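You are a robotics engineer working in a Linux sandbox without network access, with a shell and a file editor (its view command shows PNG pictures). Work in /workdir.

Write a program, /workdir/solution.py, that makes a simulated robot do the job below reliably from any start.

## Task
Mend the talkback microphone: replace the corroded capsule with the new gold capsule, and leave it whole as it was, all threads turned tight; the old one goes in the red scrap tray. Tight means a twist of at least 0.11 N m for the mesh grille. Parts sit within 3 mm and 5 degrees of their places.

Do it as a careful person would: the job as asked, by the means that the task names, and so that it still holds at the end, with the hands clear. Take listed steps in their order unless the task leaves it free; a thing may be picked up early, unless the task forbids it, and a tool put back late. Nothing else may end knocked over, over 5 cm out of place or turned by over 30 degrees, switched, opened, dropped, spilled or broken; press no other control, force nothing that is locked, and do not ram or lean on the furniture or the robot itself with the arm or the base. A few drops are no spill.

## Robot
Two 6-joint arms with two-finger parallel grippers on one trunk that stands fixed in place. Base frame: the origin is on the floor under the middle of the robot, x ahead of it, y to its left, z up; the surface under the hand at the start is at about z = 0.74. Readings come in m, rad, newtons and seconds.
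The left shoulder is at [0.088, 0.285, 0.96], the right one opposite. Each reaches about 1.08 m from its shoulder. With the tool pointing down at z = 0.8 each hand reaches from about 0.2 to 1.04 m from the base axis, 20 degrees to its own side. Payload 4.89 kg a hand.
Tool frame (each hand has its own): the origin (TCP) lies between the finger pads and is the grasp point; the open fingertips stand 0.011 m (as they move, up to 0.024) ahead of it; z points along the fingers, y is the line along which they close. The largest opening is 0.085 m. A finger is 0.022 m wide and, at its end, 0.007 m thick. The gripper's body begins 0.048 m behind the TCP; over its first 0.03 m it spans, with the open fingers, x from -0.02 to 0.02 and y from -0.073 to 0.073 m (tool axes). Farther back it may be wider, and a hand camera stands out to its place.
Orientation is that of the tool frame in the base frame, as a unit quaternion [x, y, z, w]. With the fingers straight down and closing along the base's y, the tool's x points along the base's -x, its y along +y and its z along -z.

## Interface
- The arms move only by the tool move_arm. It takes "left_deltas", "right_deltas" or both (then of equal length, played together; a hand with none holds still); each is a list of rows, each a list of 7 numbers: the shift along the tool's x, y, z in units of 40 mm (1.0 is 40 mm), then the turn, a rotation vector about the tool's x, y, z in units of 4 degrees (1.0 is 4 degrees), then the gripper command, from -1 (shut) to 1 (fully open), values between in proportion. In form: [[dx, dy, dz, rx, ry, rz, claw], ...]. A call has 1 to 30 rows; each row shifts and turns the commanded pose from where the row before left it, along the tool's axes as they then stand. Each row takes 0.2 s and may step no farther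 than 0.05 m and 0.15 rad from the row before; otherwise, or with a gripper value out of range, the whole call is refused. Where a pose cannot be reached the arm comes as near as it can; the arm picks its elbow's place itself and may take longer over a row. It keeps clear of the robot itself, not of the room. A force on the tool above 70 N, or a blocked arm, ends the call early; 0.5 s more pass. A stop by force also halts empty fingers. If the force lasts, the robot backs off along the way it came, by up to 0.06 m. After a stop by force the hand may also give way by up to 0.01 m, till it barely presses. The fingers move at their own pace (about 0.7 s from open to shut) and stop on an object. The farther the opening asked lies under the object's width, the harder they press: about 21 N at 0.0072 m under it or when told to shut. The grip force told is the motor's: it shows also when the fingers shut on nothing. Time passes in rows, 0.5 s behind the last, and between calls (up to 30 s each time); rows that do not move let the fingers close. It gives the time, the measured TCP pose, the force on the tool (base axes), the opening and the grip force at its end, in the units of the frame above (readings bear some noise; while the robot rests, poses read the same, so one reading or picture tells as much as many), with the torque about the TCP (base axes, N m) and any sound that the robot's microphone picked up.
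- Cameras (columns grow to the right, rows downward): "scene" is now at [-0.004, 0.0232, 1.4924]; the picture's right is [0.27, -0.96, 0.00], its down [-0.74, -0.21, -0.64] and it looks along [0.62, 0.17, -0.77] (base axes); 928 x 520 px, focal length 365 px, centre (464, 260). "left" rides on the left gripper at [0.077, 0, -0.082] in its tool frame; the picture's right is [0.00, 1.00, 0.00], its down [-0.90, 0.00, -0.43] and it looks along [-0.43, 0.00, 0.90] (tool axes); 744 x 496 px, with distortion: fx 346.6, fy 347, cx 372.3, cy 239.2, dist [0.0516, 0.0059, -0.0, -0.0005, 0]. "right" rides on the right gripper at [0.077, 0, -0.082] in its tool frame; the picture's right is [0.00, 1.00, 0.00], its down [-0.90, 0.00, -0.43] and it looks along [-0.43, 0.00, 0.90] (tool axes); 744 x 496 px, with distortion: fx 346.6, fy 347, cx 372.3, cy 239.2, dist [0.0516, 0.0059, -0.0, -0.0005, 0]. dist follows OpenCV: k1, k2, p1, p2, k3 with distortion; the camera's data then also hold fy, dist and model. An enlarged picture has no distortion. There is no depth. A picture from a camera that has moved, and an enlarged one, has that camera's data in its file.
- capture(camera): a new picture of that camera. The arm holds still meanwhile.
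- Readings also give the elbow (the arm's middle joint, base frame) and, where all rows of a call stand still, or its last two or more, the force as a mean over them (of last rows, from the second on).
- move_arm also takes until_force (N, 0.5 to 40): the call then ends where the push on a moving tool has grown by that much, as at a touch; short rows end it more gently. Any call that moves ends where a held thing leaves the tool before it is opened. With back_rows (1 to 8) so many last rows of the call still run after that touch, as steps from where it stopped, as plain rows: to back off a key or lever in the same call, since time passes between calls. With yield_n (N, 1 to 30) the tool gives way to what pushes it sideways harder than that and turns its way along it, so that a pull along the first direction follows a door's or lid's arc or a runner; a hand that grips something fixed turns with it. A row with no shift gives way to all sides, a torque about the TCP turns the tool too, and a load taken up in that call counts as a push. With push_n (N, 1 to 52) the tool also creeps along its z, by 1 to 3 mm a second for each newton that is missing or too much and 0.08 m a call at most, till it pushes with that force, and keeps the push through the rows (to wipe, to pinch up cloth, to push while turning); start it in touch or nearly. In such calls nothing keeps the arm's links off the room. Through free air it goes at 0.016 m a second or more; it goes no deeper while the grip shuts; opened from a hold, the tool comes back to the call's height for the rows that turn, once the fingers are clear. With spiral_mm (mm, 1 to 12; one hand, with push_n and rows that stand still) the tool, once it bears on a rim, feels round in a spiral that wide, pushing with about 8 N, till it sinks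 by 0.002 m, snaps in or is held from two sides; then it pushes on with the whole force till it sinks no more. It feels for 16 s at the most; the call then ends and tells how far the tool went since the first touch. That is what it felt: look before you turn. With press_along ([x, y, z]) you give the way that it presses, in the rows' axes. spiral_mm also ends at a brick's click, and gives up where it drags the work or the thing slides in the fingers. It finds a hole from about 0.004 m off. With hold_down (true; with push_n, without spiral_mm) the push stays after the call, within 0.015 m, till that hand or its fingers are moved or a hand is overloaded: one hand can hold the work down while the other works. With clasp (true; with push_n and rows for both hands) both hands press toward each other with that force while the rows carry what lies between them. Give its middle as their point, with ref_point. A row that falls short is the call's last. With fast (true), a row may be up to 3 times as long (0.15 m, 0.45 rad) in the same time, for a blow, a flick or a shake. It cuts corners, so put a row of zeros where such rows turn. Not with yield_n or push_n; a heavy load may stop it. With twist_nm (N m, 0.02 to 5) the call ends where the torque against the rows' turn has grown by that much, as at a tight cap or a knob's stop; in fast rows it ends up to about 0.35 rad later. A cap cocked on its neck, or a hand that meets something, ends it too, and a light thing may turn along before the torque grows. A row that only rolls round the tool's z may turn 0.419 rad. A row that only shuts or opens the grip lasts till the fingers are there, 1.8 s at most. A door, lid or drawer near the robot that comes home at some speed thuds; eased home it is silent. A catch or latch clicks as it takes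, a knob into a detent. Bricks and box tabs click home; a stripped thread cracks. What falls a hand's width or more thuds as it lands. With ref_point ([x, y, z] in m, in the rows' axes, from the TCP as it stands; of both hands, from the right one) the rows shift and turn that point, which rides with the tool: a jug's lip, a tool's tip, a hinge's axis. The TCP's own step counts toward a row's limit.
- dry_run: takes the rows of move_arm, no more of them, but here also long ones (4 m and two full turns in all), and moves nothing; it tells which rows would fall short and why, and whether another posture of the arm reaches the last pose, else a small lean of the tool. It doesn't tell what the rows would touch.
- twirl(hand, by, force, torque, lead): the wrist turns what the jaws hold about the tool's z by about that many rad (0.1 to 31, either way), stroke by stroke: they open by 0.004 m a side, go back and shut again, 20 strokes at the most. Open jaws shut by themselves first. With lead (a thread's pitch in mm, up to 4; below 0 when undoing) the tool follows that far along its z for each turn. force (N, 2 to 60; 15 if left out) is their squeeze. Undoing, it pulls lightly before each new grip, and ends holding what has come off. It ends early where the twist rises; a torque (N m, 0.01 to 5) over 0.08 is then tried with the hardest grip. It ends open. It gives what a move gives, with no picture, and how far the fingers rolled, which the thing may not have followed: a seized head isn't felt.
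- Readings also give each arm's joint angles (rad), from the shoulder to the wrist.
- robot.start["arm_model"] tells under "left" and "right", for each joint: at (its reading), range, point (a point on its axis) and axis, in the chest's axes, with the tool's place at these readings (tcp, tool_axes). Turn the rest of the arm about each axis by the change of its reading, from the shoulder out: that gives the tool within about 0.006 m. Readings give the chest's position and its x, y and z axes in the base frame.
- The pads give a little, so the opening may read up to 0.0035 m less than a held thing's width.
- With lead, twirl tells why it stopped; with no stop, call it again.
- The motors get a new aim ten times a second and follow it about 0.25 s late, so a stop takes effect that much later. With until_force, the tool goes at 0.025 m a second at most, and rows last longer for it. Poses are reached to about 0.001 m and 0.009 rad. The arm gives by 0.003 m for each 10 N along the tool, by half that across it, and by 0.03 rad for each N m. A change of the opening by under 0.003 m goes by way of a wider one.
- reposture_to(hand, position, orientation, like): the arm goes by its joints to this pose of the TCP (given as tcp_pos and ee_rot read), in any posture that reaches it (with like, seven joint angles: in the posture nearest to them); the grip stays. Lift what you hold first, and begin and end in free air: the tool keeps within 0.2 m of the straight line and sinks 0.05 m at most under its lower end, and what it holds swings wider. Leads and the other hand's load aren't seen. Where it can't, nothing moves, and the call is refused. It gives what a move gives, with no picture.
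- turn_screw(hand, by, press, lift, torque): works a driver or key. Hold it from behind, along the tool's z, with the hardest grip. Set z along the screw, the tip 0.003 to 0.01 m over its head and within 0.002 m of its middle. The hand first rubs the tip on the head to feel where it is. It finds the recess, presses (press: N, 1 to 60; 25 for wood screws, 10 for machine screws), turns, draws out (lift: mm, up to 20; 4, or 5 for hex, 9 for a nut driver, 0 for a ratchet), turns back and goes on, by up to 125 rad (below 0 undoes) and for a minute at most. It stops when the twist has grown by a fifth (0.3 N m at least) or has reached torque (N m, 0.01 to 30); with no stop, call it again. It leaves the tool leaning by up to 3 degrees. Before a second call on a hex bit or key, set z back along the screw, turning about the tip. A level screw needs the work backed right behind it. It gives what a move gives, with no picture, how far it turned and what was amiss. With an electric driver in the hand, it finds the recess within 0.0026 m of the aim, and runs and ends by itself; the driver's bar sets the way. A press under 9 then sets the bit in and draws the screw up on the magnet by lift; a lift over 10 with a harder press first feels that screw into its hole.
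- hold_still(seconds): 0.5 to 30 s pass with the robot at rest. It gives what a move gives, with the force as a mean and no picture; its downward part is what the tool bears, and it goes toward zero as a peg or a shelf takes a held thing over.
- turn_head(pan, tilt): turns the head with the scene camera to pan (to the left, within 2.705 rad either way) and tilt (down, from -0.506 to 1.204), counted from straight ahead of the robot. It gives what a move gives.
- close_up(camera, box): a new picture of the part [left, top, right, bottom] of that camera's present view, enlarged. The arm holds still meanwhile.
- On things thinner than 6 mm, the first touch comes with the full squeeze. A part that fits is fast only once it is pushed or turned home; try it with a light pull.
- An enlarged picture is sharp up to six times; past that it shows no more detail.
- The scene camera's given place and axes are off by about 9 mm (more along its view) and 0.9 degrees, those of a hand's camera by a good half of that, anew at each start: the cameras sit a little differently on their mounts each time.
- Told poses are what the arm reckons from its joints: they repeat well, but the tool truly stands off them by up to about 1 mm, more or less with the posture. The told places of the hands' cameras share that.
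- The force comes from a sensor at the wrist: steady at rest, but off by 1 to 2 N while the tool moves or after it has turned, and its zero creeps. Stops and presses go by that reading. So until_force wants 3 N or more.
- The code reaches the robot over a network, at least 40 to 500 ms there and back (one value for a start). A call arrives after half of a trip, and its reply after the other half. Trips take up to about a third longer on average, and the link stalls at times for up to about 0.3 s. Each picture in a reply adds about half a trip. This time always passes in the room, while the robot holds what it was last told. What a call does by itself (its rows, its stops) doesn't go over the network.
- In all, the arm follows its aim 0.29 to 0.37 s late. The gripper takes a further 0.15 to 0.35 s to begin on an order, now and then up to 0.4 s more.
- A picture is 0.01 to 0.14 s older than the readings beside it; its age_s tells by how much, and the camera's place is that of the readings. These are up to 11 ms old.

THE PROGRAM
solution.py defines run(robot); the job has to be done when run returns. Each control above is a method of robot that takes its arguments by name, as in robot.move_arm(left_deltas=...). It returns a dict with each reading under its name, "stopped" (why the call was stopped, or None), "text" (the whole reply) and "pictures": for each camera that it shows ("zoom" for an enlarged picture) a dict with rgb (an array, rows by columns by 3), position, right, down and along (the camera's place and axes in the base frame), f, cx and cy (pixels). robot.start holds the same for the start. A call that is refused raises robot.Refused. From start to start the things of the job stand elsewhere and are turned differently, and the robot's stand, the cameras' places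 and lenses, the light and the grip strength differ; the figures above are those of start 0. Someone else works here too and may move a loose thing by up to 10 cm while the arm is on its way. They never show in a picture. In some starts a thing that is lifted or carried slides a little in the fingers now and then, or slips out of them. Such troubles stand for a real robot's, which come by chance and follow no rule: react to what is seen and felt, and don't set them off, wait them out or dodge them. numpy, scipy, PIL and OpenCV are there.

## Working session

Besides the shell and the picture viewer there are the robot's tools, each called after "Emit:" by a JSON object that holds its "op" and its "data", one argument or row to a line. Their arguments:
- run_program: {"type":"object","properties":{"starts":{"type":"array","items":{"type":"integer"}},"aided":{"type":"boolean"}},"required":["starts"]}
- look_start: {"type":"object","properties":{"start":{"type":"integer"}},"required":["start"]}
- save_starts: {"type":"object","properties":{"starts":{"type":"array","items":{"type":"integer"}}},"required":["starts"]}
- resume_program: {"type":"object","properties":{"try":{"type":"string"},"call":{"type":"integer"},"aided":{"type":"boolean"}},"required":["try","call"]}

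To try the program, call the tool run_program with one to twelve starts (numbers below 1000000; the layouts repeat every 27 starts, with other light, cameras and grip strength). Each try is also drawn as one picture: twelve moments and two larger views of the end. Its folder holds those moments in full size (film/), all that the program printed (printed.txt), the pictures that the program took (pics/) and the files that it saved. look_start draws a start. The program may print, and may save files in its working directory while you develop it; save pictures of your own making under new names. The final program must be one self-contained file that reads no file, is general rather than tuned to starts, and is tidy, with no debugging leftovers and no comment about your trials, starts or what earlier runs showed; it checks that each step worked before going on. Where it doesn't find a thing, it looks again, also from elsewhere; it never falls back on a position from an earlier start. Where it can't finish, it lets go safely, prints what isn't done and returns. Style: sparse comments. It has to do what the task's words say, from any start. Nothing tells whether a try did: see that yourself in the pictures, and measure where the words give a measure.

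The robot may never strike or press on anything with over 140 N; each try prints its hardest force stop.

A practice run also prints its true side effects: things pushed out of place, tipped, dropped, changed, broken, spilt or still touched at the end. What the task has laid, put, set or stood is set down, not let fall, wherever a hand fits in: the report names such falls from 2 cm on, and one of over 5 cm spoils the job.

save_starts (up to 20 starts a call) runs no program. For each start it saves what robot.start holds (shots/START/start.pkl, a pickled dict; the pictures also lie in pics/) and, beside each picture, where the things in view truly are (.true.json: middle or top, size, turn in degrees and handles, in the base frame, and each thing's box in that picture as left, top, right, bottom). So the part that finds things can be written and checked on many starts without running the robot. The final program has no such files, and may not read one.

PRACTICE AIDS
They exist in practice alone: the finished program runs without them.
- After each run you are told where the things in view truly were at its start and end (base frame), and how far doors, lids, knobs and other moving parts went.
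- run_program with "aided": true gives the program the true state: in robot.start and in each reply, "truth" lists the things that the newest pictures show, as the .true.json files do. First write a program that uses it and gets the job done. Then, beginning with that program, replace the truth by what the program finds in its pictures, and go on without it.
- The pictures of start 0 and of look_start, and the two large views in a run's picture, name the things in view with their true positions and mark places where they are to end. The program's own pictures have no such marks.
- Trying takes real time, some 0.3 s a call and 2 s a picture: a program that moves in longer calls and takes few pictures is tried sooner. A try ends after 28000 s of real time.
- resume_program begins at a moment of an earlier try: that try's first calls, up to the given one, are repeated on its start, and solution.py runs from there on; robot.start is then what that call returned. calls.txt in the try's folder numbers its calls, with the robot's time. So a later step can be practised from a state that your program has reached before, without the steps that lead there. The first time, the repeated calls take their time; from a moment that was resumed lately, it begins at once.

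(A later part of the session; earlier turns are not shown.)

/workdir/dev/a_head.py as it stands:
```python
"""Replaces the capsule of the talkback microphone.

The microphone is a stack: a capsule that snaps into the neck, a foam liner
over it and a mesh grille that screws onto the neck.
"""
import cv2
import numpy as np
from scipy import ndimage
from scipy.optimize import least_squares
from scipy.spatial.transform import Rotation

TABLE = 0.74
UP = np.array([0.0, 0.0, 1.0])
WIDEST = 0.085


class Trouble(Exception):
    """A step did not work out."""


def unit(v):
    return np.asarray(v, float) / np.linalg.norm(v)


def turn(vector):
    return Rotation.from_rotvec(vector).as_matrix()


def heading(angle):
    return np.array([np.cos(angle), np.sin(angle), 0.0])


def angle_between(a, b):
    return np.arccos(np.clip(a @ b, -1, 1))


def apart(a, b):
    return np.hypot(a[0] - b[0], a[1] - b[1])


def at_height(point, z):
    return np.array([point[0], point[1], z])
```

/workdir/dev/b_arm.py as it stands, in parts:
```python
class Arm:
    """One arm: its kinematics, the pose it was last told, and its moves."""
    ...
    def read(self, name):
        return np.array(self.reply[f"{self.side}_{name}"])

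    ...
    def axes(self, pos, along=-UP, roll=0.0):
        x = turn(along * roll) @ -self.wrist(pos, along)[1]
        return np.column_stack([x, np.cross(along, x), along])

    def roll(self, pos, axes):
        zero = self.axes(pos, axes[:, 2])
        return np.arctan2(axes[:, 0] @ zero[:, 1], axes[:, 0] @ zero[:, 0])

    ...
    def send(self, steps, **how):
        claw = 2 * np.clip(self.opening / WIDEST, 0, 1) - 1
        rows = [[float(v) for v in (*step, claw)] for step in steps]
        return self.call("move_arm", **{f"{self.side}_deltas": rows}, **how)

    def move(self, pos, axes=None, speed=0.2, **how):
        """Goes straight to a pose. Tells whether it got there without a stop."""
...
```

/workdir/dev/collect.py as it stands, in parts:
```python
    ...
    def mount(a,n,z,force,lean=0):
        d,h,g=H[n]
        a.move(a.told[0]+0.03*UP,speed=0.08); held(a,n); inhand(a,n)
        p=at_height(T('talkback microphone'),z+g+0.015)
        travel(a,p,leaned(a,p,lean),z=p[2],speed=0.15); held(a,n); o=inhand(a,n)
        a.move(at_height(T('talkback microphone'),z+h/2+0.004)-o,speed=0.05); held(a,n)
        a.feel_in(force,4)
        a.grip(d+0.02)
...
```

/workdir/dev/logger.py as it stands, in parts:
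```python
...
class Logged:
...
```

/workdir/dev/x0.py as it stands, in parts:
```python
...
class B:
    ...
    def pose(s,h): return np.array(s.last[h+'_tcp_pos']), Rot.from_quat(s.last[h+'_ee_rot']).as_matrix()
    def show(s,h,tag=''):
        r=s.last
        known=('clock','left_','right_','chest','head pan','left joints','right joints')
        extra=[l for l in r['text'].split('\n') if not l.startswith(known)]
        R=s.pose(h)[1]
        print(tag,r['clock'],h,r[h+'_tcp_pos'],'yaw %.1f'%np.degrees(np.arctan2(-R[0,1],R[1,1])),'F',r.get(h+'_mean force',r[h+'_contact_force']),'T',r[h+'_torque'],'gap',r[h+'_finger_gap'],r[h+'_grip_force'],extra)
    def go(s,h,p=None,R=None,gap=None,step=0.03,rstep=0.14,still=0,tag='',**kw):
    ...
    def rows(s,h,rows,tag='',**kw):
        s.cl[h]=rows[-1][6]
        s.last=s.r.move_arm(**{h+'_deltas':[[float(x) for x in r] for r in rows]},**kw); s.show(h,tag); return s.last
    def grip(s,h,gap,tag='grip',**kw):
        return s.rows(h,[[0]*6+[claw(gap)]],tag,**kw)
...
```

```bash
cd /workdir; for s in 1 4 5; do echo == $s; grep -E "heard" runs/011_start$s/trace.txt | sed "s/q6.*Tz//; s/'stopped in row 5.*//; s/the .* tool went since the first touch//; s/ move_arm//; s/left\|right//" | cut -c1-200; done; sed -n '/^80 /,/^102 /p' runs/011_start4/trace.txt | cut -c1-170 | grep -v err; python3 - <<'E'
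import re,glob,numpy as np
E=[]
for f in glob.glob('runs/011*/trace.txt'):
    e=[[float(x) for x in re.findall(r'-?\d+\.\d*',l)] for l in open(f) if ' err ' in l]; e=np.array(e); print(f,e.mean(0).round(2),e.std(0).round(2),abs(e).max(0).round(2))
E
```

```text
== 1
58 look corroded capsule 220.5  [0.7131, 0.0612, 0.8596]  -0.03 gap 0.0238 22.1  ['heard: pop']
81 held gold capsule 250.3  [0.7092, 0.0631, 0.8407]  -0.01 gap 0.0238 22.5 {'push_n': 14, 'spiral_mm': 4, 'press_along': [0.5, 0.0, 0.866]} [': [-0.0003, 0.0001, -0.0008]', 'heard: snap', 
97 held foam liner 274.1  [0.7154, 0.0601, 0.8392]  0.0 gap 0.0317 23.0 {'push_n': 6, 'spiral_mm': 4, 'press_along': [0.0, 0.0, 1.0]} [': [0.0006, -0.0004, -0.0002]', 'heard: pop', 
== 4
59 look corroded capsule 189.4  [0.6725, 0.1737, 0.8604]  -0.03 gap 0.0237 44.5  ['heard: pop']
82 held gold capsule 220.1  [0.673, 0.1734, 0.8357]  0.03 gap 0.0241 45.0 {'push_n': 14, 'spiral_mm': 4, 'press_along': [0.0, 0.0, 1.0]} [': [0.0002, 0.0004, -0.0008]', 'heard: snap', 
98 held foam liner 242.7  [0.6742, 0.1731, 0.8399]  0.0 gap 0.0316 45.2 {'push_n': 6, 'spiral_mm': 4, 'press_along': [0.0, 0.0, 1.0]} [': [0.0, 0.0002, -0.0241]', 'heard: pop', 
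== 5
59 look corroded capsule 181.0  [0.6957, 0.162, 0.8603]  0.0 gap 0.0237 28.5  ['heard: pop']
82 held gold capsule 209.3  [0.6959, 0.1603, 0.8359]  0.01 gap 0.0237 28.1 {'push_n': 14, 'spiral_mm': 4, 'press_along': [0.0, 0.0, 1.0]} [': [-0.0001, -0.0006, -0.0008]', 'heard: snap', 
98 held foam liner 232.9  [0.6963, 0.1595, 0.8402]  -0.01 gap 0.0313 28.9 {'push_n': 6, 'spiral_mm': 4, 'press_along': [0.0, 0.0, 1.0]} [': [-0.0013, -0.0001, 0.0001]', 'heard: pop', 
80 held gold capsule close_up {'camera': 'left', 'box': [230, 231, 513, 419]} 
  INHAND gold capsule [ 0.2 -0.5 18.5] 1
81 held gold capsule move_arm 217.6 left [0.6721, 0.1722, 0.8476] q6 0.003 F [0.9, -0.6, -0.1] Tz -0.01 gap 0.0241 44.8  
      T gold capsule [0.672, 0.172, 0.829] -83.0 1 [0.812, 0.846]
82 held gold capsule move_arm 220.1 left [0.673, 0.1734, 0.8357] q6 0.0 F [0.27, 0.64, 4.84] Tz 0.03 gap 0.0241 45.0 {'push_n': 14, 'spiral_mm': 4, 'press_along': [0.0, 0
      T gold capsule [0.673, 0.173, 0.817] -83.0 0 [0.8, 0.834]
83 held gold capsule move_arm 221.7 left [0.673, 0.1734, 0.8357] q6 0.0 F [0.84, 0.23, 0.26] Tz 0.0 gap 0.0445 0.0  
84 held gold capsule move_arm 222.8 left [0.6735, 0.1737, 0.8854] q6 0.0 F [0.6, -0.9, -0.5] Tz -0.01 gap 0.0445 0.1  
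85 after gold capsule capture {'camera': 'left'} 
86 after gold capsule move_arm 224.6 left [0.6732, 0.1735, 0.8996] q6 0.0 F [0.3, -0.3, -0.2] Tz -0.01 gap 0.0852 0.1  
87 after gold capsule move_arm 226.4 left [0.6288, 0.2983, 0.9002] q6 0.0 F [-0.2, -0.6, -0.4] Tz 0.0 gap 0.0852 0.1  
88 after gold capsule move_arm 227.9 left [0.6285, 0.298, 0.8091] q6 0.0 F [0.6, -0.2, -0.3] Tz 0.01 gap 0.0852 0.1  
89 look foam liner capture {'camera': 'left'} 
90 look foam liner move_arm 229.7 left [0.6285, 0.2983, 0.7721] q6 0.0 F [0.1, -0.4, 0.0] Tz 0.01 gap 0.0572 0.1  
91 look foam liner move_arm 231.3 left [0.6285, 0.2984, 0.7722] q6 0.0 F [0.42, -0.25, 0.23] Tz 0.01 gap 0.0316 44.9  
92 look foam liner move_arm 232.7 left [0.6286, 0.2982, 0.8019] q6 0.0 F [0.0, -0.4, -0.1] Tz 0.0 gap 0.0316 45.0  
      T foam liner [0.628, 0.298, 0.787] -126.0 0 [0.77, 0.804]
93 held foam liner close_up {'camera': 'left', 'box': [230, 231, 513, 419]} 
  INHAND foam liner [ 0.6 -0.3 14.9] 0
94 held foam liner move_arm 234.4 left [0.6284, 0.2982, 0.881] q6 0.0 F [-0.1, -0.2, -0.9] Tz -0.03 gap 0.0316 44.6  
      T foam liner [0.628, 0.298, 0.866] -126.0 0 [0.849, 0.883]
95 held foam liner move_arm 236.6 left [0.673, 0.1732, 0.8811] q6 -0.003 F [0.4, -0.1, -0.5] Tz 0.0 gap 0.0316 44.8  
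      T foam liner [0.672, 0.173, 0.866] -137.0 0 [0.849, 0.883]
96 held foam liner close_up {'camera': 'left', 'box': [230, 231, 513, 419]} 
  INHAND foam liner [ 0.9 -0.4 15.1] 0
97 held foam liner move_arm 238.0 left [0.6738, 0.1731, 0.8696] q6 -0.002 F [0.6, -0.6, 0.0] Tz 0.02 gap 0.0316 44.9  
      T foam liner [0.673, 0.173, 0.855] -137.0 0 [0.838, 0.872]
98 held foam liner move_arm 242.7 left [0.6742, 0.1731, 0.8399] q6 -0.002 F [-0.17, 0.13, 1.72] Tz 0.0 gap 0.0316 45.2 {'push_n': 6, 'spiral_mm': 4, 'press_along': [0.0, 
      T foam liner [0.673, 0.173, 0.825] -137.0 0 [0.808, 0.842]
99 held foam liner move_arm 244.2 left [0.6742, 0.1732, 0.8399] q6 -0.002 F [0.07, -0.25, 0.04] Tz 0.0 gap 0.0524 0.0  
100 held foam liner move_arm 245.4 left [0.6747, 0.1733, 0.8894] q6 -0.002 F [0.3, 0.0, -0.2] Tz -0.01 gap 0.0524 0.1  
101 after foam liner capture {'camera': 'left'} 
102 after foam liner move_arm 247.2 left [0.6743, 0.1734, 0.8999] q6 -0.002 F [-0.2, -0.1, 0.4] Tz -0.01 gap 0.0852 0.0  
runs/011_start3/trace.txt [ 0.23  0.04 -0.06 -0.02  0.05 -0.06] [0.36 0.38 0.39 0.21 0.16 0.16] [1.01 0.9  0.9  0.46 0.37 0.38]
runs/011_start11/trace.txt [ 0.04 -0.39 -0.06  0.03  0.07  0.04] [0.35 0.33 0.46 0.18 0.16 0.17] [0.8  1.1  1.   0.34 0.34 0.38]
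runs/011_start1/trace.txt [ 0.14 -0.06 -0.19 -0.03  0.07 -0.01] [0.41 0.3  0.53 0.16 0.13 0.14] [1.   0.8  0.9  0.39 0.36 0.35]
runs/011_start5/trace.txt [ 0.07 -0.13  0.06 -0.05  0.01  0.01] [0.37 0.42 0.55 0.15 0.15 0.19] [0.7  0.9  1.3  0.32 0.33 0.37]
runs/011_start4/trace.txt [ 0.08  0.28  0.15 -0.01  0.02 -0.01] [0.3  0.54 0.39 0.23 0.18 0.19] [0.7  1.1  1.   0.46 0.39 0.48]
runs/011_start2/trace.txt [0.11 0.13 0.11 0.05 0.05 0.01] [0.32 0.36 0.5  0.12 0.14 0.15] [0.57 0.8  1.   0.32 0.46 0.36]
```

```bash
cd /workdir; sed -i "s/extra=\[l for l in/extra=[l[:70] for l in/" dev/x0.py; cat dev/x0.py - > solution.py <<'E'
def run(robot):
    b=B(robot)
    x,y=0.673,0.1733
    b.cl['left']=-1
    p,R=b.pose('left')
    b.go('left',[x,y,0.885],step=0.004,tag='foam off')
    b.go('left',[0.6285,0.2984,0.885])
    b.go('left',[0.6285,0.2984,0.773])
    b.grip('left',0.055)
    b.go('left',[0.6285,0.2984,0.885])
    b.go('left',[x,y,0.885])
    b.go('left',[x,y,0.836])
    b.grip('left',0.0)
    for i in range(8):
        b.rows('left',[[0,0,-0.0125,0,0,0,-1]]+[[0]*6+[-1]]*3,tag='pull')
    b.rows('left',[[0]*6+[-1]]*10,push_n=4,tag='push4')
    b.rows('left',[[0]*6+[-1]]*10,push_n=7,tag='push7')
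    b.rows('left',[[0]*6+[-1]]*10,push_n=10,tag='push10')
    b.rows('left',[[0]*6+[-1]]*10,push_n=14,tag='push14')
    for i in range(8):
        b.rows('left',[[0,0,-0.0125,0,0,0,-1]]+[[0]*6+[-1]]*3,tag='pull')
E
```

```text
(no output)
```

Emit:
{"op": "resume_program", "data": {
  "try": "011_start4",
  "call": 98,
  "aided": true
}}

```text
start 4: the program ran to its end; ended at 293 s after 28 calls; force stops 0; side effects: tm capsule is still touched; picture: runs/012_start4/film.png
truly, at the start (base frame, m): talkback microphone middle [0.673, 0.173, 0.774], turned -138.0 degrees; gold capsule middle [0.58, -0.097, 0.757], turned -107.0 degrees; mesh grille middle [0.673, 0.173, 0.828], turned -138.0 degrees; red scrap tray top [0.797, 0.042, 0.744], turned -132.0 degrees; microphone leaflet middle [0.867, -0.147, 0.873], turned -137.0 degrees; capsule holder middle [0.562, 0.11, 0.748], turned -135.0 degrees; red scrap tray middle [0.797, 0.042, 0.752], turned -132.0 degrees
truly, at the end (base frame, m): talkback microphone middle [0.673, 0.173, 0.774], turned -138.0 degrees; foam liner middle [0.628, 0.299, 0.757], turned -137.0 degrees; gold capsule middle [0.673, 0.173, 0.817], turned -83.0 degrees; mesh grille middle [0.563, 0.223, 0.77], turned -131.0 degrees; corroded capsule middle [0.797, 0.042, 0.761], turned -145.0 degrees; red scrap tray top [0.797, 0.042, 0.744], turned -132.0 degrees; capsule holder middle [0.562, 0.11, 0.748], turned -135.0 degrees; red scrap tray middle [0.797, 0.042, 0.752], turned -132.0 degrees; folded teal t-shirt middle [0.944, 0.275, 0.771], turned -134.0 degrees; folded teal t-shirt middle [0.945, 0.279, 0.75], turned -136.0 degrees; microphone leaflet middle [0.867, -0.147, 0.873], turned -137.0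 degrees
3, 0.173, 0.8362] yaw -10.4 F [0.1, 0.6, 0.2] T [-0.1, 0.04, 0.01] gap 0.0553 0.1 []
grip 257.0 left [0.673, 0.1735, 0.8364] yaw -10.4 F [-0.19, 0.9, 0.17] T [0.0, 0.01, 0.01] gap 0.0241 44.8 ['heard: snap']
pull 258.6 left [0.673, 0.1735, 0.8364] yaw -10.4 F [-0.65, 1.85, 0.35] T [0.02, 0.01, 0.01] gap 0.0241 44.4 []
pull 260.1 left [0.673, 0.1735, 0.8364] yaw -10.4 F [-0.7, 1.78, 0.14] T [0.08, 0.0, 0.02] gap 0.0241 45.0 []
pull 261.7 left [0.673, 0.1735, 0.8364] yaw -10.4 F [0.13, -0.05, -2.75] T [0.02, 0.0, 0.02] gap 0.0241 44.8 []
pull 263.2 left [0.673, 0.1735, 0.8364] yaw -10.4 F [-0.17, -0.43, -3.16] T [0.01, 0.01, 0.03] gap 0.0241 44.7 []
pull 264.8 left [0.673, 0.1735, 0.8364] yaw -10.4 F [0.11, -0.5, -6.01] T [0.0, 0.03, 0.03] gap 0.0241 45.0 []
pull 266.5 left [0.6732, 0.1734, 0.8386] yaw -10.4 F [-0.14, 0.01, -0.56] T [-0.03, 0.08, -0.01] gap 0.0241 44.7 ['heard: pop']
pull 268.1 left [0.6733, 0.1733, 0.8395] yaw -10.4 F [0.46, 0.29, -1.13] T [-0.08, 0.11, 0.0] gap 0.0241 44.6 []
pull 269.6 left [0.6733, 0.1733, 0.8395] yaw -10.4 F [0.59, 0.23, -1.33] T [-0.05, 0.11, 0.0] gap 0.0241 44.6 []
push4 272.4 left [0.6731, 0.1735, 0.8364] yaw -10.4 F [-1.47, 0.33, 3.46] T [0.0, 0.07, 0.01] gap 0.0241 44.8 ['heard: snap']
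push7 275.2 left [0.6731, 0.1735, 0.8364] yaw -10.4 F [-1.78, 0.09, 6.8] T [0.05, 0.2, 0.02] gap 0.0241 44.7 []
push10 277.9 left [0.6731, 0.1735, 0.8364] yaw -10.4 F [-2.64, 0.22, 9.81] T [0.02, 0.13, 0.03] gap 0.0241 44.9 []
push14 280.7 left [0.6731, 0.1735, 0.8364] yaw -10.4 F [-3.8, 1.01, 13.62] T [0.07, 0.19, 0.02] gap 0.0241 45.0 []
pull 282.2 left [0.6731, 0.1735, 0.8364] yaw -10.4 F [-2.81, 1.03, 13.07] T [-0.03, 0.2, 0.02] gap 0.0241 44.2 []
pull 283.8 left [0.6731, 0.1735, 0.8363] yaw -10.4 F [-2.7, 0.94, 11.49] T [-0.01, 0.14, 0.02] gap 0.0241 44.6 []
pull 285.3 left [0.6731, 0.1735, 0.8363] yaw -10.4 F [-2.88, 1.01, 11.46] T [-0.04, 0.13, 0.02] gap 0.0241 44.3 []
pull 286.9 left [0.6731, 0.1735, 0.8363] yaw -10.4 F [-2.45, 0.76, 9.4] T [-0.06, 0.12, 0.02] gap 0.0241 44.9 []
pull 288.4 left [0.6731, 0.1735, 0.8363] yaw -10.4 F [-2.37, 0.72, 9.09] T [-0.02, 0.09, 0.04] gap 0.0241 44.1 []
pull 290.0 left [0.6731, 0.1735, 0.8363] yaw -10.4 F [-1.81, 0.54, 6.92] T [-0.03, 0.08, 0.03] gap 0.0241 45.0 []
pull 291.6 left [0.6731, 0.1735, 0.8363] yaw -10.4 F [-1.72, 0.51, 6.82] T [-0.02, 0.12, 0.03] gap 0.0241 44.6 []
pull 293.1 left [0.6731, 0.1735, 0.8363] yaw -10.4 F [-1.34, 0.51, 4.8] T [-0.05, 0.08, 0.03] gap 0.0241 44.5 []
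```

```bash
cd /workdir; head -9 runs/012_start4/printed.txt
```

```text
foam off 245.8 left [0.673, 0.1732, 0.884] yaw -10.4 F [0.9, 0.5, 0.1] T [-0.08, 0.15, -0.01] gap 0.0316 44.7 []
 247.6 left [0.6287, 0.298, 0.8856] yaw -10.4 F [0.9, -0.4, -0.5] T [0.04, 0.15, 0.0] gap 0.0316 44.6 []
 249.1 left [0.6289, 0.2986, 0.7721] yaw -10.4 F [0.4, -0.6, -0.6] T [0.07, 0.09, 0.0] gap 0.0316 44.6 []
grip 250.7 left [0.6287, 0.2986, 0.7722] yaw -10.4 F [0.59, -0.74, -0.44] T [0.1, 0.11, 0.0] gap 0.0556 0.0 []
 252.2 left [0.6287, 0.2988, 0.8851] yaw -10.4 F [-0.1, 0.4, -0.5] T [-0.07, 0.0, -0.01] gap 0.0553 0.1 []
 254.0 left [0.6724, 0.1727, 0.8851] yaw -10.4 F [0.3, -0.2, -0.5] T [-0.01, 0.07, 0.01] gap 0.0556 0.1 []
 255.2 left [0.673, 0.173, 0.8362] yaw -10.4 F [0.1, 0.6, 0.2] T [-0.1, 0.04, 0.01] gap 0.0553 0.1 []
grip 257.0 left [0.673, 0.1735, 0.8364] yaw -10.4 F [-0.19, 0.9, 0.17] T [0.0, 0.01, 0.01] gap 0.0241 44.8 ['heard: snap']
pull 258.6 left [0.673, 0.1735, 0.8364] yaw -10.4 F [-0.65, 1.85, 0.35] T [0.02, 0.01, 0.01] gap 0.0241 44.4 []
```

```bash
cd /workdir; python3 - <<'E'
import pickle
d=pickle.load(open('shots/0/start.pkl','rb'))
open('dev/model.py','w').write("_MODEL=%r\n"%d['arm_model']+'''
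class Patched:
    def __init__(s,robot):
        s._r=robot; s.Refused=robot.Refused
        s.start=dict(robot.start)
        if 'left_tcp_pos' not in s.start: s.start.update({k:v for k,v in robot.hold_still(seconds=0.5).items() if k!='pictures'})
        s.start.setdefault('arm_model',_MODEL)
    def __getattr__(s,n): return getattr(s._r,n)
''')
E
cat dev/a_head.py dev/b_arm.py dev/logger.py dev/model.py - > solution.py <<'E'
def run(robot):
    L=Logged(Patched(robot)); A=Arm(L,'left'); A.opening=0
    L.capture(camera='left')
    c=np.array([0.6737,0.1733,0.869])
    for off in [(0,0),(0.7,0),(-0.7,0),(0,0.7),(0,-0.7),(1.4,0),(-1.4,0),(0,1.4),(0,-1.4),(2,0),(-2,0),(0,2),(0,-2),(3,0),(0,3)]:
        p=c+[off[0]/1000,off[1]/1000,0]
        A.move(p+0.01*UP,speed=0.05); A.move(p,speed=0.03); a=A.pose()[0]
        A.move(at_height(p,0.834),speed=0.012,until_force=3)
        print(off,((a-c)*1000).round(1)[:2],'->',((A.pose()[0]-c)*1000).round(1),A.read('contact_force'),A.reply.get('heard'),L.truth['foam liner']['centre'],L.truth['foam liner']['tilt'],end=' ')
        A.move(at_height(A.told[0],0.879),speed=0.03); print(A.reply.get('heard'))
E
```

```text
(no output)
```

Emit:
{"op": "resume_program", "data": {
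  "try": "011_start4",
  "call": 96,
  "aided": true
}}

```text
start 4: the program ran to its end; ended at 331 s after 61 calls; force stops 0; side effects: tm foam is still touched; picture: runs/013_start4/film.png
truly, at the start (base frame, m): talkback microphone middle [0.673, 0.173, 0.774], turned -138.0 degrees; gold capsule middle [0.58, -0.097, 0.757], turned -107.0 degrees; mesh grille middle [0.673, 0.173, 0.828], turned -138.0 degrees; red scrap tray top [0.797, 0.042, 0.744], turned -132.0 degrees; microphone leaflet middle [0.867, -0.147, 0.873], turned -137.0 degrees; capsule holder middle [0.562, 0.11, 0.748], turned -135.0 degrees; red scrap tray middle [0.797, 0.042, 0.752], turned -132.0 degrees
truly, at the end (base frame, m): talkback microphone middle [0.673, 0.173, 0.774], turned -138.0 degrees; foam liner middle [0.672, 0.176, 0.864], turned -137.0 degrees; gold capsule middle [0.673, 0.173, 0.817], turned -83.0 degrees; mesh grille middle [0.563, 0.223, 0.77], turned -131.0 degrees; corroded capsule middle [0.797, 0.042, 0.761], turned -145.0 degrees; red scrap tray top [0.797, 0.042, 0.744], turned -132.0 degrees; capsule holder middle [0.562, 0.11, 0.748], turned -135.0 degrees; red scrap tray middle [0.797, 0.042, 0.752], turned -132.0 degrees; folded teal t-shirt middle [0.944, 0.275, 0.771], turned -134.0 degrees; folded teal t-shirt middle [0.945, 0.279, 0.75], turned -136.0 degrees; microphone leaflet middle [0.867, -0.147, 0.873], turned -137.0 degrees
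(0, 0) [ 0.1 -0.1] -> [ 0.5 -0.1 -5. ] [-0.6  0.   0. ] None [0.673, 0.173, 0.849] 0 None
(0.7, 0) [0.2 0. ] -> [ 0.3  0.1 -5.2] [-0.1 -0.8 -0.2] None [0.673, 0.173, 0.849] 0 None
(-0.7, 0) [-0.9  0.2] -> [ -0.7   0.  -29.2] [-0.5 -0.5  0.9] None [0.672, 0.173, 0.825] 0 None
(0, 0.7) [0.1 0.7] -> [ 0.5  0.6 -5. ] [-0.9 -0.1 -0.5] None [0.673, 0.174, 0.849] 0 None
(0, -0.7) [-0.9 -1.1] -> [-0.1 -1.1 -4.8] [-0.6 -0.7  0.7] None [0.673, 0.172, 0.849] 0 None
(1.4, 0) [1.3 0.1] -> [ 1.4  0.3 -4.2] [-0.5 -0.7 -1.5] None [0.674, 0.173, 0.85] 0 None
(-1.4, 0) [-1.9  0.3] -> [-1.2 -0.1 -5.3] [ 0.5  0.2 -1. ] pop [0.672, 0.173, 0.849] 0 None
(0, 1.4) [-0.5  1.2] -> [-0.2  1.1 -5.2] [0.  0.4 0.4] None [0.673, 0.174, 0.849] 0 None
(0, -1.4) [-0.2 -1.2] -> [ 0.  -1.  -4.7] [ 0.4 -0.5  0.7] snap [0.673, 0.172, 0.85] 0 None
(2, 0) [1.7 0.2] -> [ 1.6  0.3 -4. ] [-0.4 -0.3  0.5] None [0.675, 0.173, 0.85] 0 None
(-2, 0) [-2.2  0.1] -> [-1.4  0.  -4.8] [ 0.9  0.5 -0.4] None [0.672, 0.173, 0.849] 0 None
(0, 2) [-0.2  2. ] -> [-0.2  1.7 -4. ] [-0.1 -0.2 -0.4] None [0.673, 0.175, 0.85] 0 None
(0, -2) [ 0.1 -2.3] -> [ 0.4 -1.9 -3.9] [-0.8  0.4 -0.4] None [0.673, 0.171, 0.85] 0 None
(3, 0) [ 2.6 -0.1] -> [ 2.9  0.1 -3.1] [1.  0.3 0. ] None [0.676, 0.173, 0.851] 0 None
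(0, 3) [-0.8  3. ] -> [-0.7  2.7 -3.1] [-0.1  1.   0.1] None [0.672, 0.176, 0.851] 0 None
```

```bash
cd /workdir; cat dev/a_head.py dev/b_arm.py dev/logger.py dev/model.py - > solution.py <<'E'
def run(robot):
    L=Logged(Patched(robot)); A=Arm(L,'left'); A.opening=0
    L.capture(camera='left')
    c=np.array([0.6733,0.1733,0.869]); st=['snap']
    def h():
        x=A.reply.get('heard')
        if x: st.append(x)
        return x
    for mode in (1,2,3,4):
      for off in [(0,0),(1.2,0),(-1.2,0),(0,1.2),(0,-1.2)]:
        p=c+[off[0]/1000,off[1]/1000,0]
        A.move(p+0.01*UP,A.axes(p),speed=0.05); A.move(p,speed=0.03); a=A.pose()[0]
        try:
            if mode==1: A.send([np.zeros(6)]*25,push_n=3,yield_n=1)
            if mode==2: A.send([[0,0,0.002/0.04,0,0,0]]*15,yield_n=1,until_force=8)
            if mode==3: A.send([np.zeros(6)]*25,push_n=4)
            if mode==4: A.send([[0,0,0.002/0.04,0,0,0]]*15,until_force=12)
        except L.Refused as e: print(mode,e); break
        A.told=A.pose()
        print(mode,((a-c)*1000).round(1)[:2],'->',((A.pose()[0]-c)*1000).round(1),A.read('contact_force'),h(),L.truth['foam liner']['centre'][2],L.truth['foam liner']['tilt'],end=' ')
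        A.move(at_height(A.told[0],0.879),speed=0.03); print(h(),end=' ')
        if st[-1].endswith('pop'):
            A.move(c+[0.005,0,0.003]); A.move(c+[0.005,0,-0.008],speed=0.012,until_force=5); print('press',h(),end=''); A.move(c+0.01*UP,speed=0.03)
        print()
E
```

```text
(no output)
```

Emit:
{"op": "resume_program", "data": {
  "try": "011_start4",
  "call": 96,
  "aided": true
}}

```text
start 4: the program ran to its end; ended at 441 s after 96 calls; force stops 0; side effects: tm foam is still touched; picture: runs/014_start4/film.png
truly, at the start (base frame, m): talkback microphone middle [0.673, 0.173, 0.774], turned -138.0 degrees; gold capsule middle [0.58, -0.097, 0.757], turned -107.0 degrees; mesh grille middle [0.673, 0.173, 0.828], turned -138.0 degrees; red scrap tray top [0.797, 0.042, 0.744], turned -132.0 degrees; microphone leaflet middle [0.867, -0.147, 0.873], turned -137.0 degrees; capsule holder middle [0.562, 0.11, 0.748], turned -135.0 degrees; red scrap tray middle [0.797, 0.042, 0.752], turned -132.0 degrees
truly, at the end (base frame, m): talkback microphone middle [0.673, 0.173, 0.774], turned -138.0 degrees; foam liner middle [0.673, 0.171, 0.864], turned -136.0 degrees; gold capsule middle [0.673, 0.173, 0.817], turned -86.0 degrees; mesh grille middle [0.563, 0.223, 0.77], turned -131.0 degrees; corroded capsule middle [0.797, 0.042, 0.761], turned -145.0 degrees; red scrap tray top [0.797, 0.042, 0.744], turned -132.0 degrees; capsule holder middle [0.562, 0.11, 0.748], turned -135.0 degrees; red scrap tray middle [0.797, 0.042, 0.752], turned -132.0 degrees; folded teal t-shirt middle [0.944, 0.275, 0.771], turned -134.0 degrees; folded teal t-shirt middle [0.945, 0.279, 0.75], turned -136.0 degrees; microphone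 leaflet middle [0.867, -0.147, 0.873], turned -137.0 degrees
1 [ 0.1 -0.1] -> [  0.4  -0.1 -29.3] [-0.2  1.   4.7] None 0.825 0 None 
1 [ 1.4 -1. ] -> [  0.8   0.1 -22.8] [ 0.5 -0.2 -0.6] None 0.831 1 pop press snap
1 [-1.3 -0.1] -> [  0.2  -0.1 -24.1] [-0.1  0.1  0.2] None 0.83 1 None 
1 [-0.1  1.1] -> [  0.1   0.6 -15.4] [1.2 0.6 0.2] None 0.839 1 None 
1 [-0.4 -1.1] -> [-0.1 -0.5 -7.6] [0.4 0.3 0.8] None 0.847 1 None 
2 [0.6 0.3] -> [  0.1   0.2 -29.3] [-0.6 -0.2  1.7] None 0.825 0 None 
2 [1.  0.2] -> [ 0.8  0.1 -4.9] [ 0.  -0.3 -0.1] pop 0.849 0 snap 
2 [-1.1  0.1] -> [ -0.6  -0.3 -29.3] [-0.8  0.5  1.5] None 0.825 0 None 
2 [0.1 1.9] -> [  0.1   1.1 -29.2] [-0.9  0.3  3.6] None 0.825 0 None 
2 [ 0.3 -0.9] -> [ 0.4 -0.5 -4.8] [-0.8  0.9  1. ] None 0.849 1 None 
3 [0.1 0.2] -> [  0.9   0.2 -29.2] [-1.2  0.4  4.1] None 0.825 0 None 
3 [0.2 0.2] -> [  0.2   0.2 -29.3] [-2.4  0.3  4.2] None 0.825 0 None 
3 [-1.  -0.8] -> [ -0.4  -0.1 -29.1] [-0.8  0.3  4.5] None 0.825 0 pop press snap
3 [0.  0.3] -> [  0.1   0.6 -29.2] [-2.   0.8  3.9] None 0.825 0 None 
3 [ 0.2 -1.6] -> [  0.   -0.9 -23.2] [-0.3  0.2 -0.5] pop 0.831 1 None press snap
4 [0.6 0.7] -> [  0.4   0.7 -29.4] [-1.3  0.6  1.7] None 0.825 0 None 
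4 [ 1.2 -0.4] -> [ 1.2 -0.5 -5. ] [-0.6  0.6  1.2] None 0.849 0 None 
4 [-0.9  0.7] -> [ -0.8  -0.1 -29.3] [2.9 0.  2. ] pop 0.825 0 None press snap
4 [0.6 1. ] -> [  0.8   1.4 -29.3] [ 0.3 -1.   2.5] pop 0.825 0 None press snap
4 [ 0.3 -1.3] -> [ 0.5 -1.  -5.1] [-0.6 -0.2  0.2] None 0.849 0 None
```

```bash
cd /workdir; cat > dev/util.py <<'E'
import pickle, cv2, numpy as np, glob
np.set_printoptions(precision=4,suppress=True,linewidth=220)
def load(run):
    L=pickle.load(open(f'{run}/log.pkl','rb'))
    for e in L:
        for k,p in e['pictures'].items(): p['rgb']=cv2.imdecode(p['rgb'],1)
        e['pic']=list(e['pictures'].values())[0]
    return L
def mont(ims,cols,w,out='v/m.png',labels=None,ar=2/3):
    o=[]
    for i,im in enumerate(ims):
        if im.ndim==2: im=np.dstack([im]*3)
        h=int(w*ar); s=min(w/im.shape[1],h/im.shape[0])
        im=cv2.resize(im,None,fx=s,fy=s,interpolation=cv2.INTER_AREA if s<1 else cv2.INTER_LINEAR)
        c=np.zeros((h,w,3),np.uint8); c[:min(h,im.shape[0]),:min(w,im.shape[1])]=im[:h,:w,::-1]
        if labels: cv2.putText(c,str(labels[i]),(3,14),0,0.45,(0,255,255),1)
        o.append(c)
    while len(o)%cols: o.append(o[0]*0)
    cv2.imwrite(out,np.vstack([np.hstack(o[i:i+cols]) for i in range(0,len(o),cols)]))
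E
cat > /tmp/a.py <<'E'
import sys; sys.path.insert(0,'dev')
from util import *
ims=[];lab=[]
for s in (2,5):
    L=load(f'runs/011_start{s}')
    for e in L:
        if e['tag'].startswith('held') and 'corr' not in e['tag']: ims.append(e['pic']['rgb']); lab.append(f"{s} {e['n']}")
ims=[ims[i] for i in (0,1,4,5,6,7,9,14,15,17,18,19)]
mont(ims,4,450)
E
python3 /tmp/a.py
```

```text
(no output)
```

View /workdir/v/m.png

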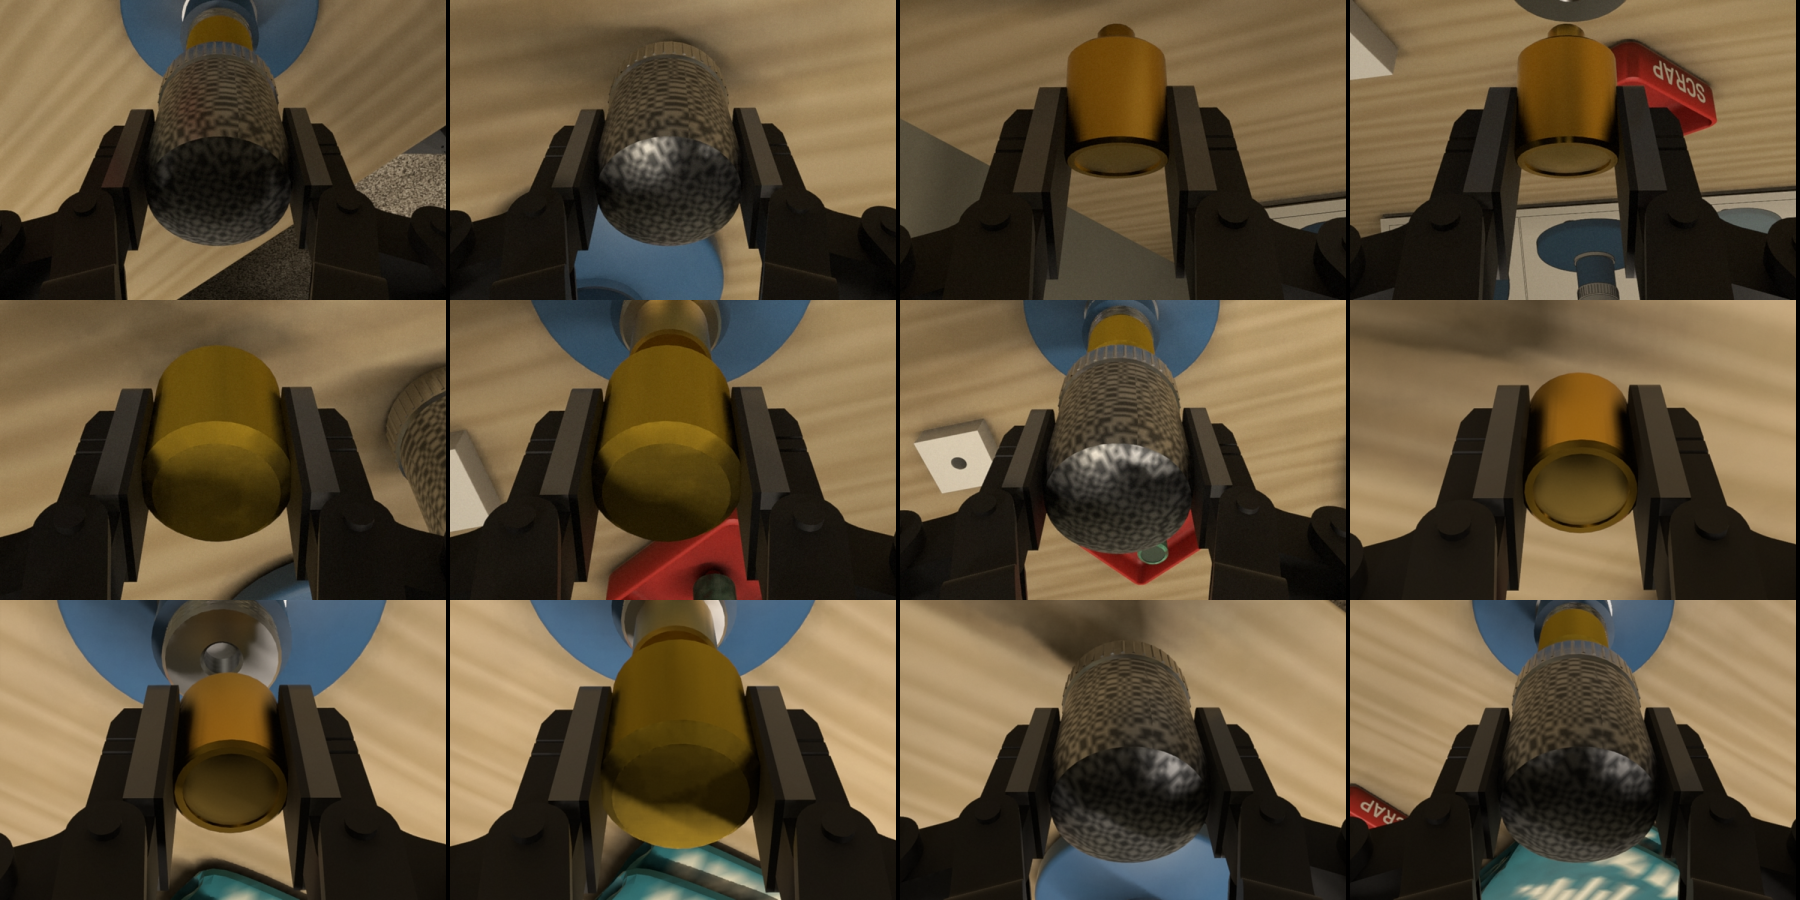

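```bash
cd /workdir; cat > /tmp/a.py <<'E'
import sys; sys.path.insert(0,'dev')
from util import *
L=pickle.load(open('runs/011_start1/log.pkl','rb'))
print([(e['n'],e['truth']['talkback microphone']['yaw'],e['truth']['mesh grille']['yaw']) for e in L][5:10])
E
python3 /tmp/a.py
cat dev/a_head.py dev/b_arm.py dev/logger.py dev/model.py - > solution.py <<'E'
def run(robot):
    L=Logged(Patched(robot)); A=Arm(L,'left'); A.opening=0
    L.capture(camera='left')
    c=np.array([0.6733,0.1733,0.891]); st=['snap']; n='mesh grille'
    def h():
        x=A.reply.get('heard')
        if x: st.append(x)
        return x
    for off in [(1.2,0),(-1.2,0),(0,1.2),(0,-1.2),(2.2,0),(0,2.2),(-2.2,0),(3.5,0),(0,0)]:
        p=c+[off[0]/1000,off[1]/1000,0]
        A.move(p+0.01*UP,A.axes(p),speed=0.05); A.move(p,speed=0.03); a=A.pose()[0]; print(((a-c)*1000).round(1)[:2],end=' ')
        for i in range(3):
            A.send([np.zeros(6)]*20,push_n=4,yield_n=1)
            A.told=A.pose()
            print('->',((A.pose()[0]-c)*1000).round(1),A.read('contact_force')[2],h(),end=' ')
            if A.told[0][2]<0.848: break
        print(L.truth[n]['centre'][2],L.truth[n]['tilt'],end=' ')
        if off!=(0,0): A.move(at_height(A.told[0],0.90),speed=0.03)
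        print(h())
    Y=lambda:(L.truth[n]['centre'],L.truth[n]['yaw'],L.truth['talkback microphone']['centre'][:2],L.truth['talkback microphone']['yaw'])
    p=A.told[0]
    for k in range(5):
        A.grip(0.06); A.move(p,A.axes(p,roll=-2.8)) if k==0 else A.send([[0,0,0,0,0,-np.degrees(A.roll(*A.pose())+2.8)/4/14]]*14)
        A.grip(0); r0=A.roll(*A.pose())
        A.send([[0,0,0.00003/0.04,0,0,np.degrees(0.2)/4]]*28,twist_nm=0.12)
        t=A.read('torque')[2]; print(A.reply['clock'],round(A.roll(*A.pose())-r0,2),A.pose()[0],t,h(),(A.reply['stopped'] or '')[:70],Y())
    for k in range(8):
        A.grip(0.06); t0=A.read('torque')[2]; A.grip(0)
        A.send([[0,0,0,0,0,0.5]]*4+[np.zeros(6)]*2); print(round(A.read('torque')[2]-t0,2),h(),Y()[1::2],end='; ')
E
```

```text
[(13, -153.0, -153.0), (15, -153.0, -153.0), (19, -153.0, -153.0), (25, -147.0, -135.0), (28, -147.0, 177.0)]
```

Emit:
{"op": "resume_program", "data": {
  "try": "011_start4",
  "call": 112,
  "aided": true
}}

```text
start 4: the program ran to its end; ended at 526 s after 95 calls; force stops 0; side effects: tm grille is still touched; picture: runs/015_start4/film.png
truly, at the start (base frame, m): talkback microphone middle [0.673, 0.173, 0.774], turned -138.0 degrees; gold capsule middle [0.58, -0.097, 0.757], turned -107.0 degrees; mesh grille middle [0.673, 0.173, 0.828], turned -138.0 degrees; red scrap tray top [0.797, 0.042, 0.744], turned -132.0 degrees; microphone leaflet middle [0.867, -0.147, 0.873], turned -137.0 degrees; capsule holder middle [0.562, 0.11, 0.748], turned -135.0 degrees; red scrap tray middle [0.797, 0.042, 0.752], turned -132.0 degrees
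truly, at the end (base frame, m): talkback microphone middle [0.672, 0.175, 0.774], turned 175.0 degrees; foam liner middle [0.673, 0.175, 0.825], turned 166.0 degrees; mesh grille middle [0.672, 0.175, 0.828], turned 180.0 degrees; corroded capsule middle [0.797, 0.042, 0.761], turned -145.0 degrees; red scrap tray top [0.797, 0.042, 0.744], turned -132.0 degrees; capsule holder middle [0.562, 0.11, 0.748], turned -135.0 degrees; red scrap tray middle [0.797, 0.042, 0.752], turned -132.0 degrees; folded teal t-shirt middle [0.944, 0.275, 0.771], turned -134.0 degrees; folded teal t-shirt middle [0.945, 0.279, 0.75], turned -136.0 degrees; microphone leaflet middle [0.867, -0.147, 0.873], turned -137.0 degrees
[ 1.6 -0.1] -> [  1.5  -0.1 -30.5] -0.5 None -> [  1.8  -0.3 -37.9] 4.5 None -> [  1.8  -0.3 -37.9] 3.1 None 0.838 2 None
[-2.1 -0.5] -> [ -1.1  -0.1 -26.4] -0.4 None -> [ -1.    0.1 -43.8] 5.4 None 0.831 0 None
[-0.1  0.5] -> [  0.2   0.7 -33. ] -0.3 None -> [ -0.9   0.5 -44. ] 2.2 None 0.831 0 None
[ 0.9 -1.1] -> [  0.5  -1.2 -24.6] -0.8 None -> [  0.5  -0.9 -36.9] 4.6 None -> [  0.6  -0.9 -37. ] 4.6 None 0.838 1 None
[ 1.6 -0.1] -> [  2.1   0.4 -14.1] -0.8 None -> [  1.    0.  -35.2] 0.0 None -> [  1.8  -0.4 -37.2] 3.4 None 0.838 1 None
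[-0.6  2.7] -> [ -0.4   2.  -29.7] -0.9 None -> [ -0.8   0.7 -43.9] 3.4 None 0.831 0 None
[-2.3  1. ] -> [ -2.2   1.  -33.5] -0.7 None -> [ -2.4   1.7 -37.3] 2.4 None -> [ -2.7   1.4 -37.3] 3.0 None 0.838 0 None
[3.9 0.6] -> [  4.3   0.6 -27.3] 4.2 snap -> [  4.3   0.7 -27.3] 3.5 None -> [  4.3   0.7 -27.3] 4.8 None 0.848 0 None
[-0.1 -0.3] -> [ -0.7   0.  -37.2] -1.0 None -> [ -0.7   0.5 -44.2] 4.1 None 0.831 0 None
436.2 5.6 [0.6721 0.174  0.8444] -0.07 None  ([0.672, 0.174, 0.831], -92.0, [0.672, 0.174], -137.0)
450.3 5.6 [0.6722 0.1738 0.8446] -0.09 None  ([0.672, 0.174, 0.83], -53.0, [0.672, 0.174], -137.0)
463.9 5.6 [0.6722 0.1742 0.8445] -0.06 None  ([0.672, 0.174, 0.829], -14.0, [0.672, 0.174], -137.0)
473.7 1.91 [0.6728 0.1743 0.8449] -0.18 None stopped in row 12 (left hand): the torque grew by the amount asked; th ([0.672, 0.174, 0.828], -123.0, [0.672, 0.174], -137.0)
482.0 0.05 [0.6728 0.174  0.845 ] -0.21 None stopped in row 2 (left hand): the torque grew by the amount asked; the ([0.672, 0.174, 0.828], -125.0, [0.672, 0.174], -138.0)
0.18 None (-132.0, -138.0); 0.51 None (-138.0, -143.0); 0.54 None (-145.0, -150.0); 0.45 None (-152.0, -157.0); 0.47 None (-159.0, -164.0); 0.46 None (-166.0, -171.0); 0.47 None (-173.0, -178.0); 0.55 None (180.0, 175.0);
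```

```bash
cd /workdir; cat > dev/c_view.py <<'E'
def disc(radius):
    return cv2.getStructuringElement(cv2.MORPH_ELLIPSE, (2 * int(radius) + 1,) * 2)


def opened(mask, radius):
    return cv2.morphologyEx(mask.astype(np.uint8), cv2.MORPH_OPEN, disc(radius))


def closed(mask, radius):
    return cv2.morphologyEx(mask.astype(np.uint8), cv2.MORPH_CLOSE, disc(radius))


def sample(image, pixels):
    pixels = np.atleast_2d(pixels[..., 0]), np.atleast_2d(pixels[..., 1])
    return cv2.remap(image.astype(np.float32, copy=False), *np.float32(pixels), cv2.INTER_LINEAR)


class View:
    """A picture, its camera, and its pixels sorted by colour."""

    def __init__(self, picture, mount=np.zeros(6), hidden=()):
        self.picture, self.hidden = picture, list(hidden)
        self.focal = np.array([picture["f"], picture.get("fy", picture["f"])])
        self.centre = np.array([picture["cx"], picture["cy"]])
        self.lens = np.array(picture.get("dist", np.zeros(5)), float)
        self.size = np.array(picture["rgb"].shape[1::-1])
        self.rgb = cv2.GaussianBlur(picture["rgb"].astype(np.float32), (0, 0), 0.8)
        self.remount(mount)
        self.masks = self.sort_colours()

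    def remount(self, mount):
        """Corrects the told camera pose by a shift and a turn in its own axes."""
        axes = np.column_stack([self.picture[k] for k in ("right", "down", "along")])
        self.place = self.picture["position"] + axes @ mount[:3]
        self.axes = axes @ turn(mount[3:])

    def project(self, points):
        local = (points - self.place) @ self.axes
        depth = np.maximum(local[..., 2], 0.01)
        x, y = np.clip(local[..., 0] / depth, -4, 4), np.clip(local[..., 1] / depth, -4, 4)
        k1, k2, p1, p2, k3 = self.lens
        r = x * x + y * y
        gain = 1 + r * (k1 + r * (k2 + r * k3)) + 2 * (p1 * y + p2 * x)
        return np.stack([x * gain + p2 * r, y * gain + p1 * r], -1) * self.focal + self.centre

    def on_level(self, pixel, z):
        ray = cv2.undistortPoints((pixel - self.centre) / self.focal, np.eye(3), self.lens)
        ray = self.axes @ [*ray.ravel(), 1]
        return self.place + ray * (z - self.place[2]) / min(ray[2], -0.05)

    def scale(self, point):
        """Pixels to the metre at a point."""
        return self.focal[0] / max((point - self.place) @ self.axes[:, 2], 0.03)

    def shows(self, pixels, margin=0):
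        return np.all((pixels >= margin) & (pixels <= self.size - 1 - margin), -1)

    def sort_colours(self):
        hue, sat, value = cv2.split(cv2.cvtColor(self.rgb / 255, cv2.COLOR_RGB2HSV))
        tan = (hue > 20) & (hue < 60) & (sat > 0.32) & (sat < 0.62)
        if tan.sum() < 500:
            tan[:] = True
        wood = np.median(self.rgb[tan & (value >= np.median(value[tan]))], axis=0)
        # The table's wood serves as the reference for colour and brightness.
        even = self.rgb * np.float32([1.0, 0.85, 0.61]) / np.maximum(wood, 1)
        hue, sat, value = cv2.split(cv2.cvtColor(even, cv2.COLOR_RGB2HSV))

        def hues(low, high):
            return (hue - low) % 360 < high - low

        grey = np.log(self.rgb[..., 1] + 12)
        rough = cv2.morphologyEx(grey, cv2.MORPH_CLOSE, disc(3)) \
            - cv2.morphologyEx(grey, cv2.MORPH_OPEN, disc(3))
        self.hsv = hue, sat, value, rough
        return {
            "wood": hues(24, 52) & (sat > 0.3) & (sat < 0.58) & (value > 0.35) & (rough < 0.2),
            "paper": (sat < 0.27) & (value > 0.6),
            "blue": hues(198, 235) & (sat > 0.2) & (value > 0.1),
            "red": hues(-15, 14) & (sat > 0.45) & (value > 0.15),
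            "gold": hues(24, 60) & (sat > 0.64) & (value > 0.12),
            "yellow": hues(40, 60) & (sat > 0.62) & (value > 0.12),
            "green": hues(70, 168) & (sat > 0.18) & (value > 0.06),
            "mesh": (rough > 0.2) & (sat < 0.55),
        }


E
cat > /tmp/a.py <<'E'
import sys; sys.path.insert(0,'dev')
from util import *
for f in ('a_head','c_view'): exec(open(f'dev/{f}.py').read())
C=dict(wood=(150,120,80),paper=(255,255,255),blue=(0,0,255),red=(255,0,0),gold=(255,140,0),yellow=(255,255,0),green=(0,200,0),mesh=(255,0,255))
def paint(v):
    o=np.zeros_like(v.picture['rgb'])
    for k,c in C.items(): o[v.masks[k]]=c
    return o
if __name__=='__main__':
  ims=[]
  for s,tags in ((2,[('scene',1),('after corroded capsule',0)]),(11,[('scene',1),('look gold capsule',0)]),(3,[('look mesh grille',1),('mic',1)])):
    L=load(f'runs/011_start{s}')
    for t,i in tags:
        e=[e for e in L if e['tag']==t][i]; v=View(e['pic']); ims+=[e['pic']['rgb'],paint(v)]
  mont(ims,4,480)
E
cp /tmp/a.py dev/paint.py; python3 /tmp/a.py
```

```text
(no output)
```

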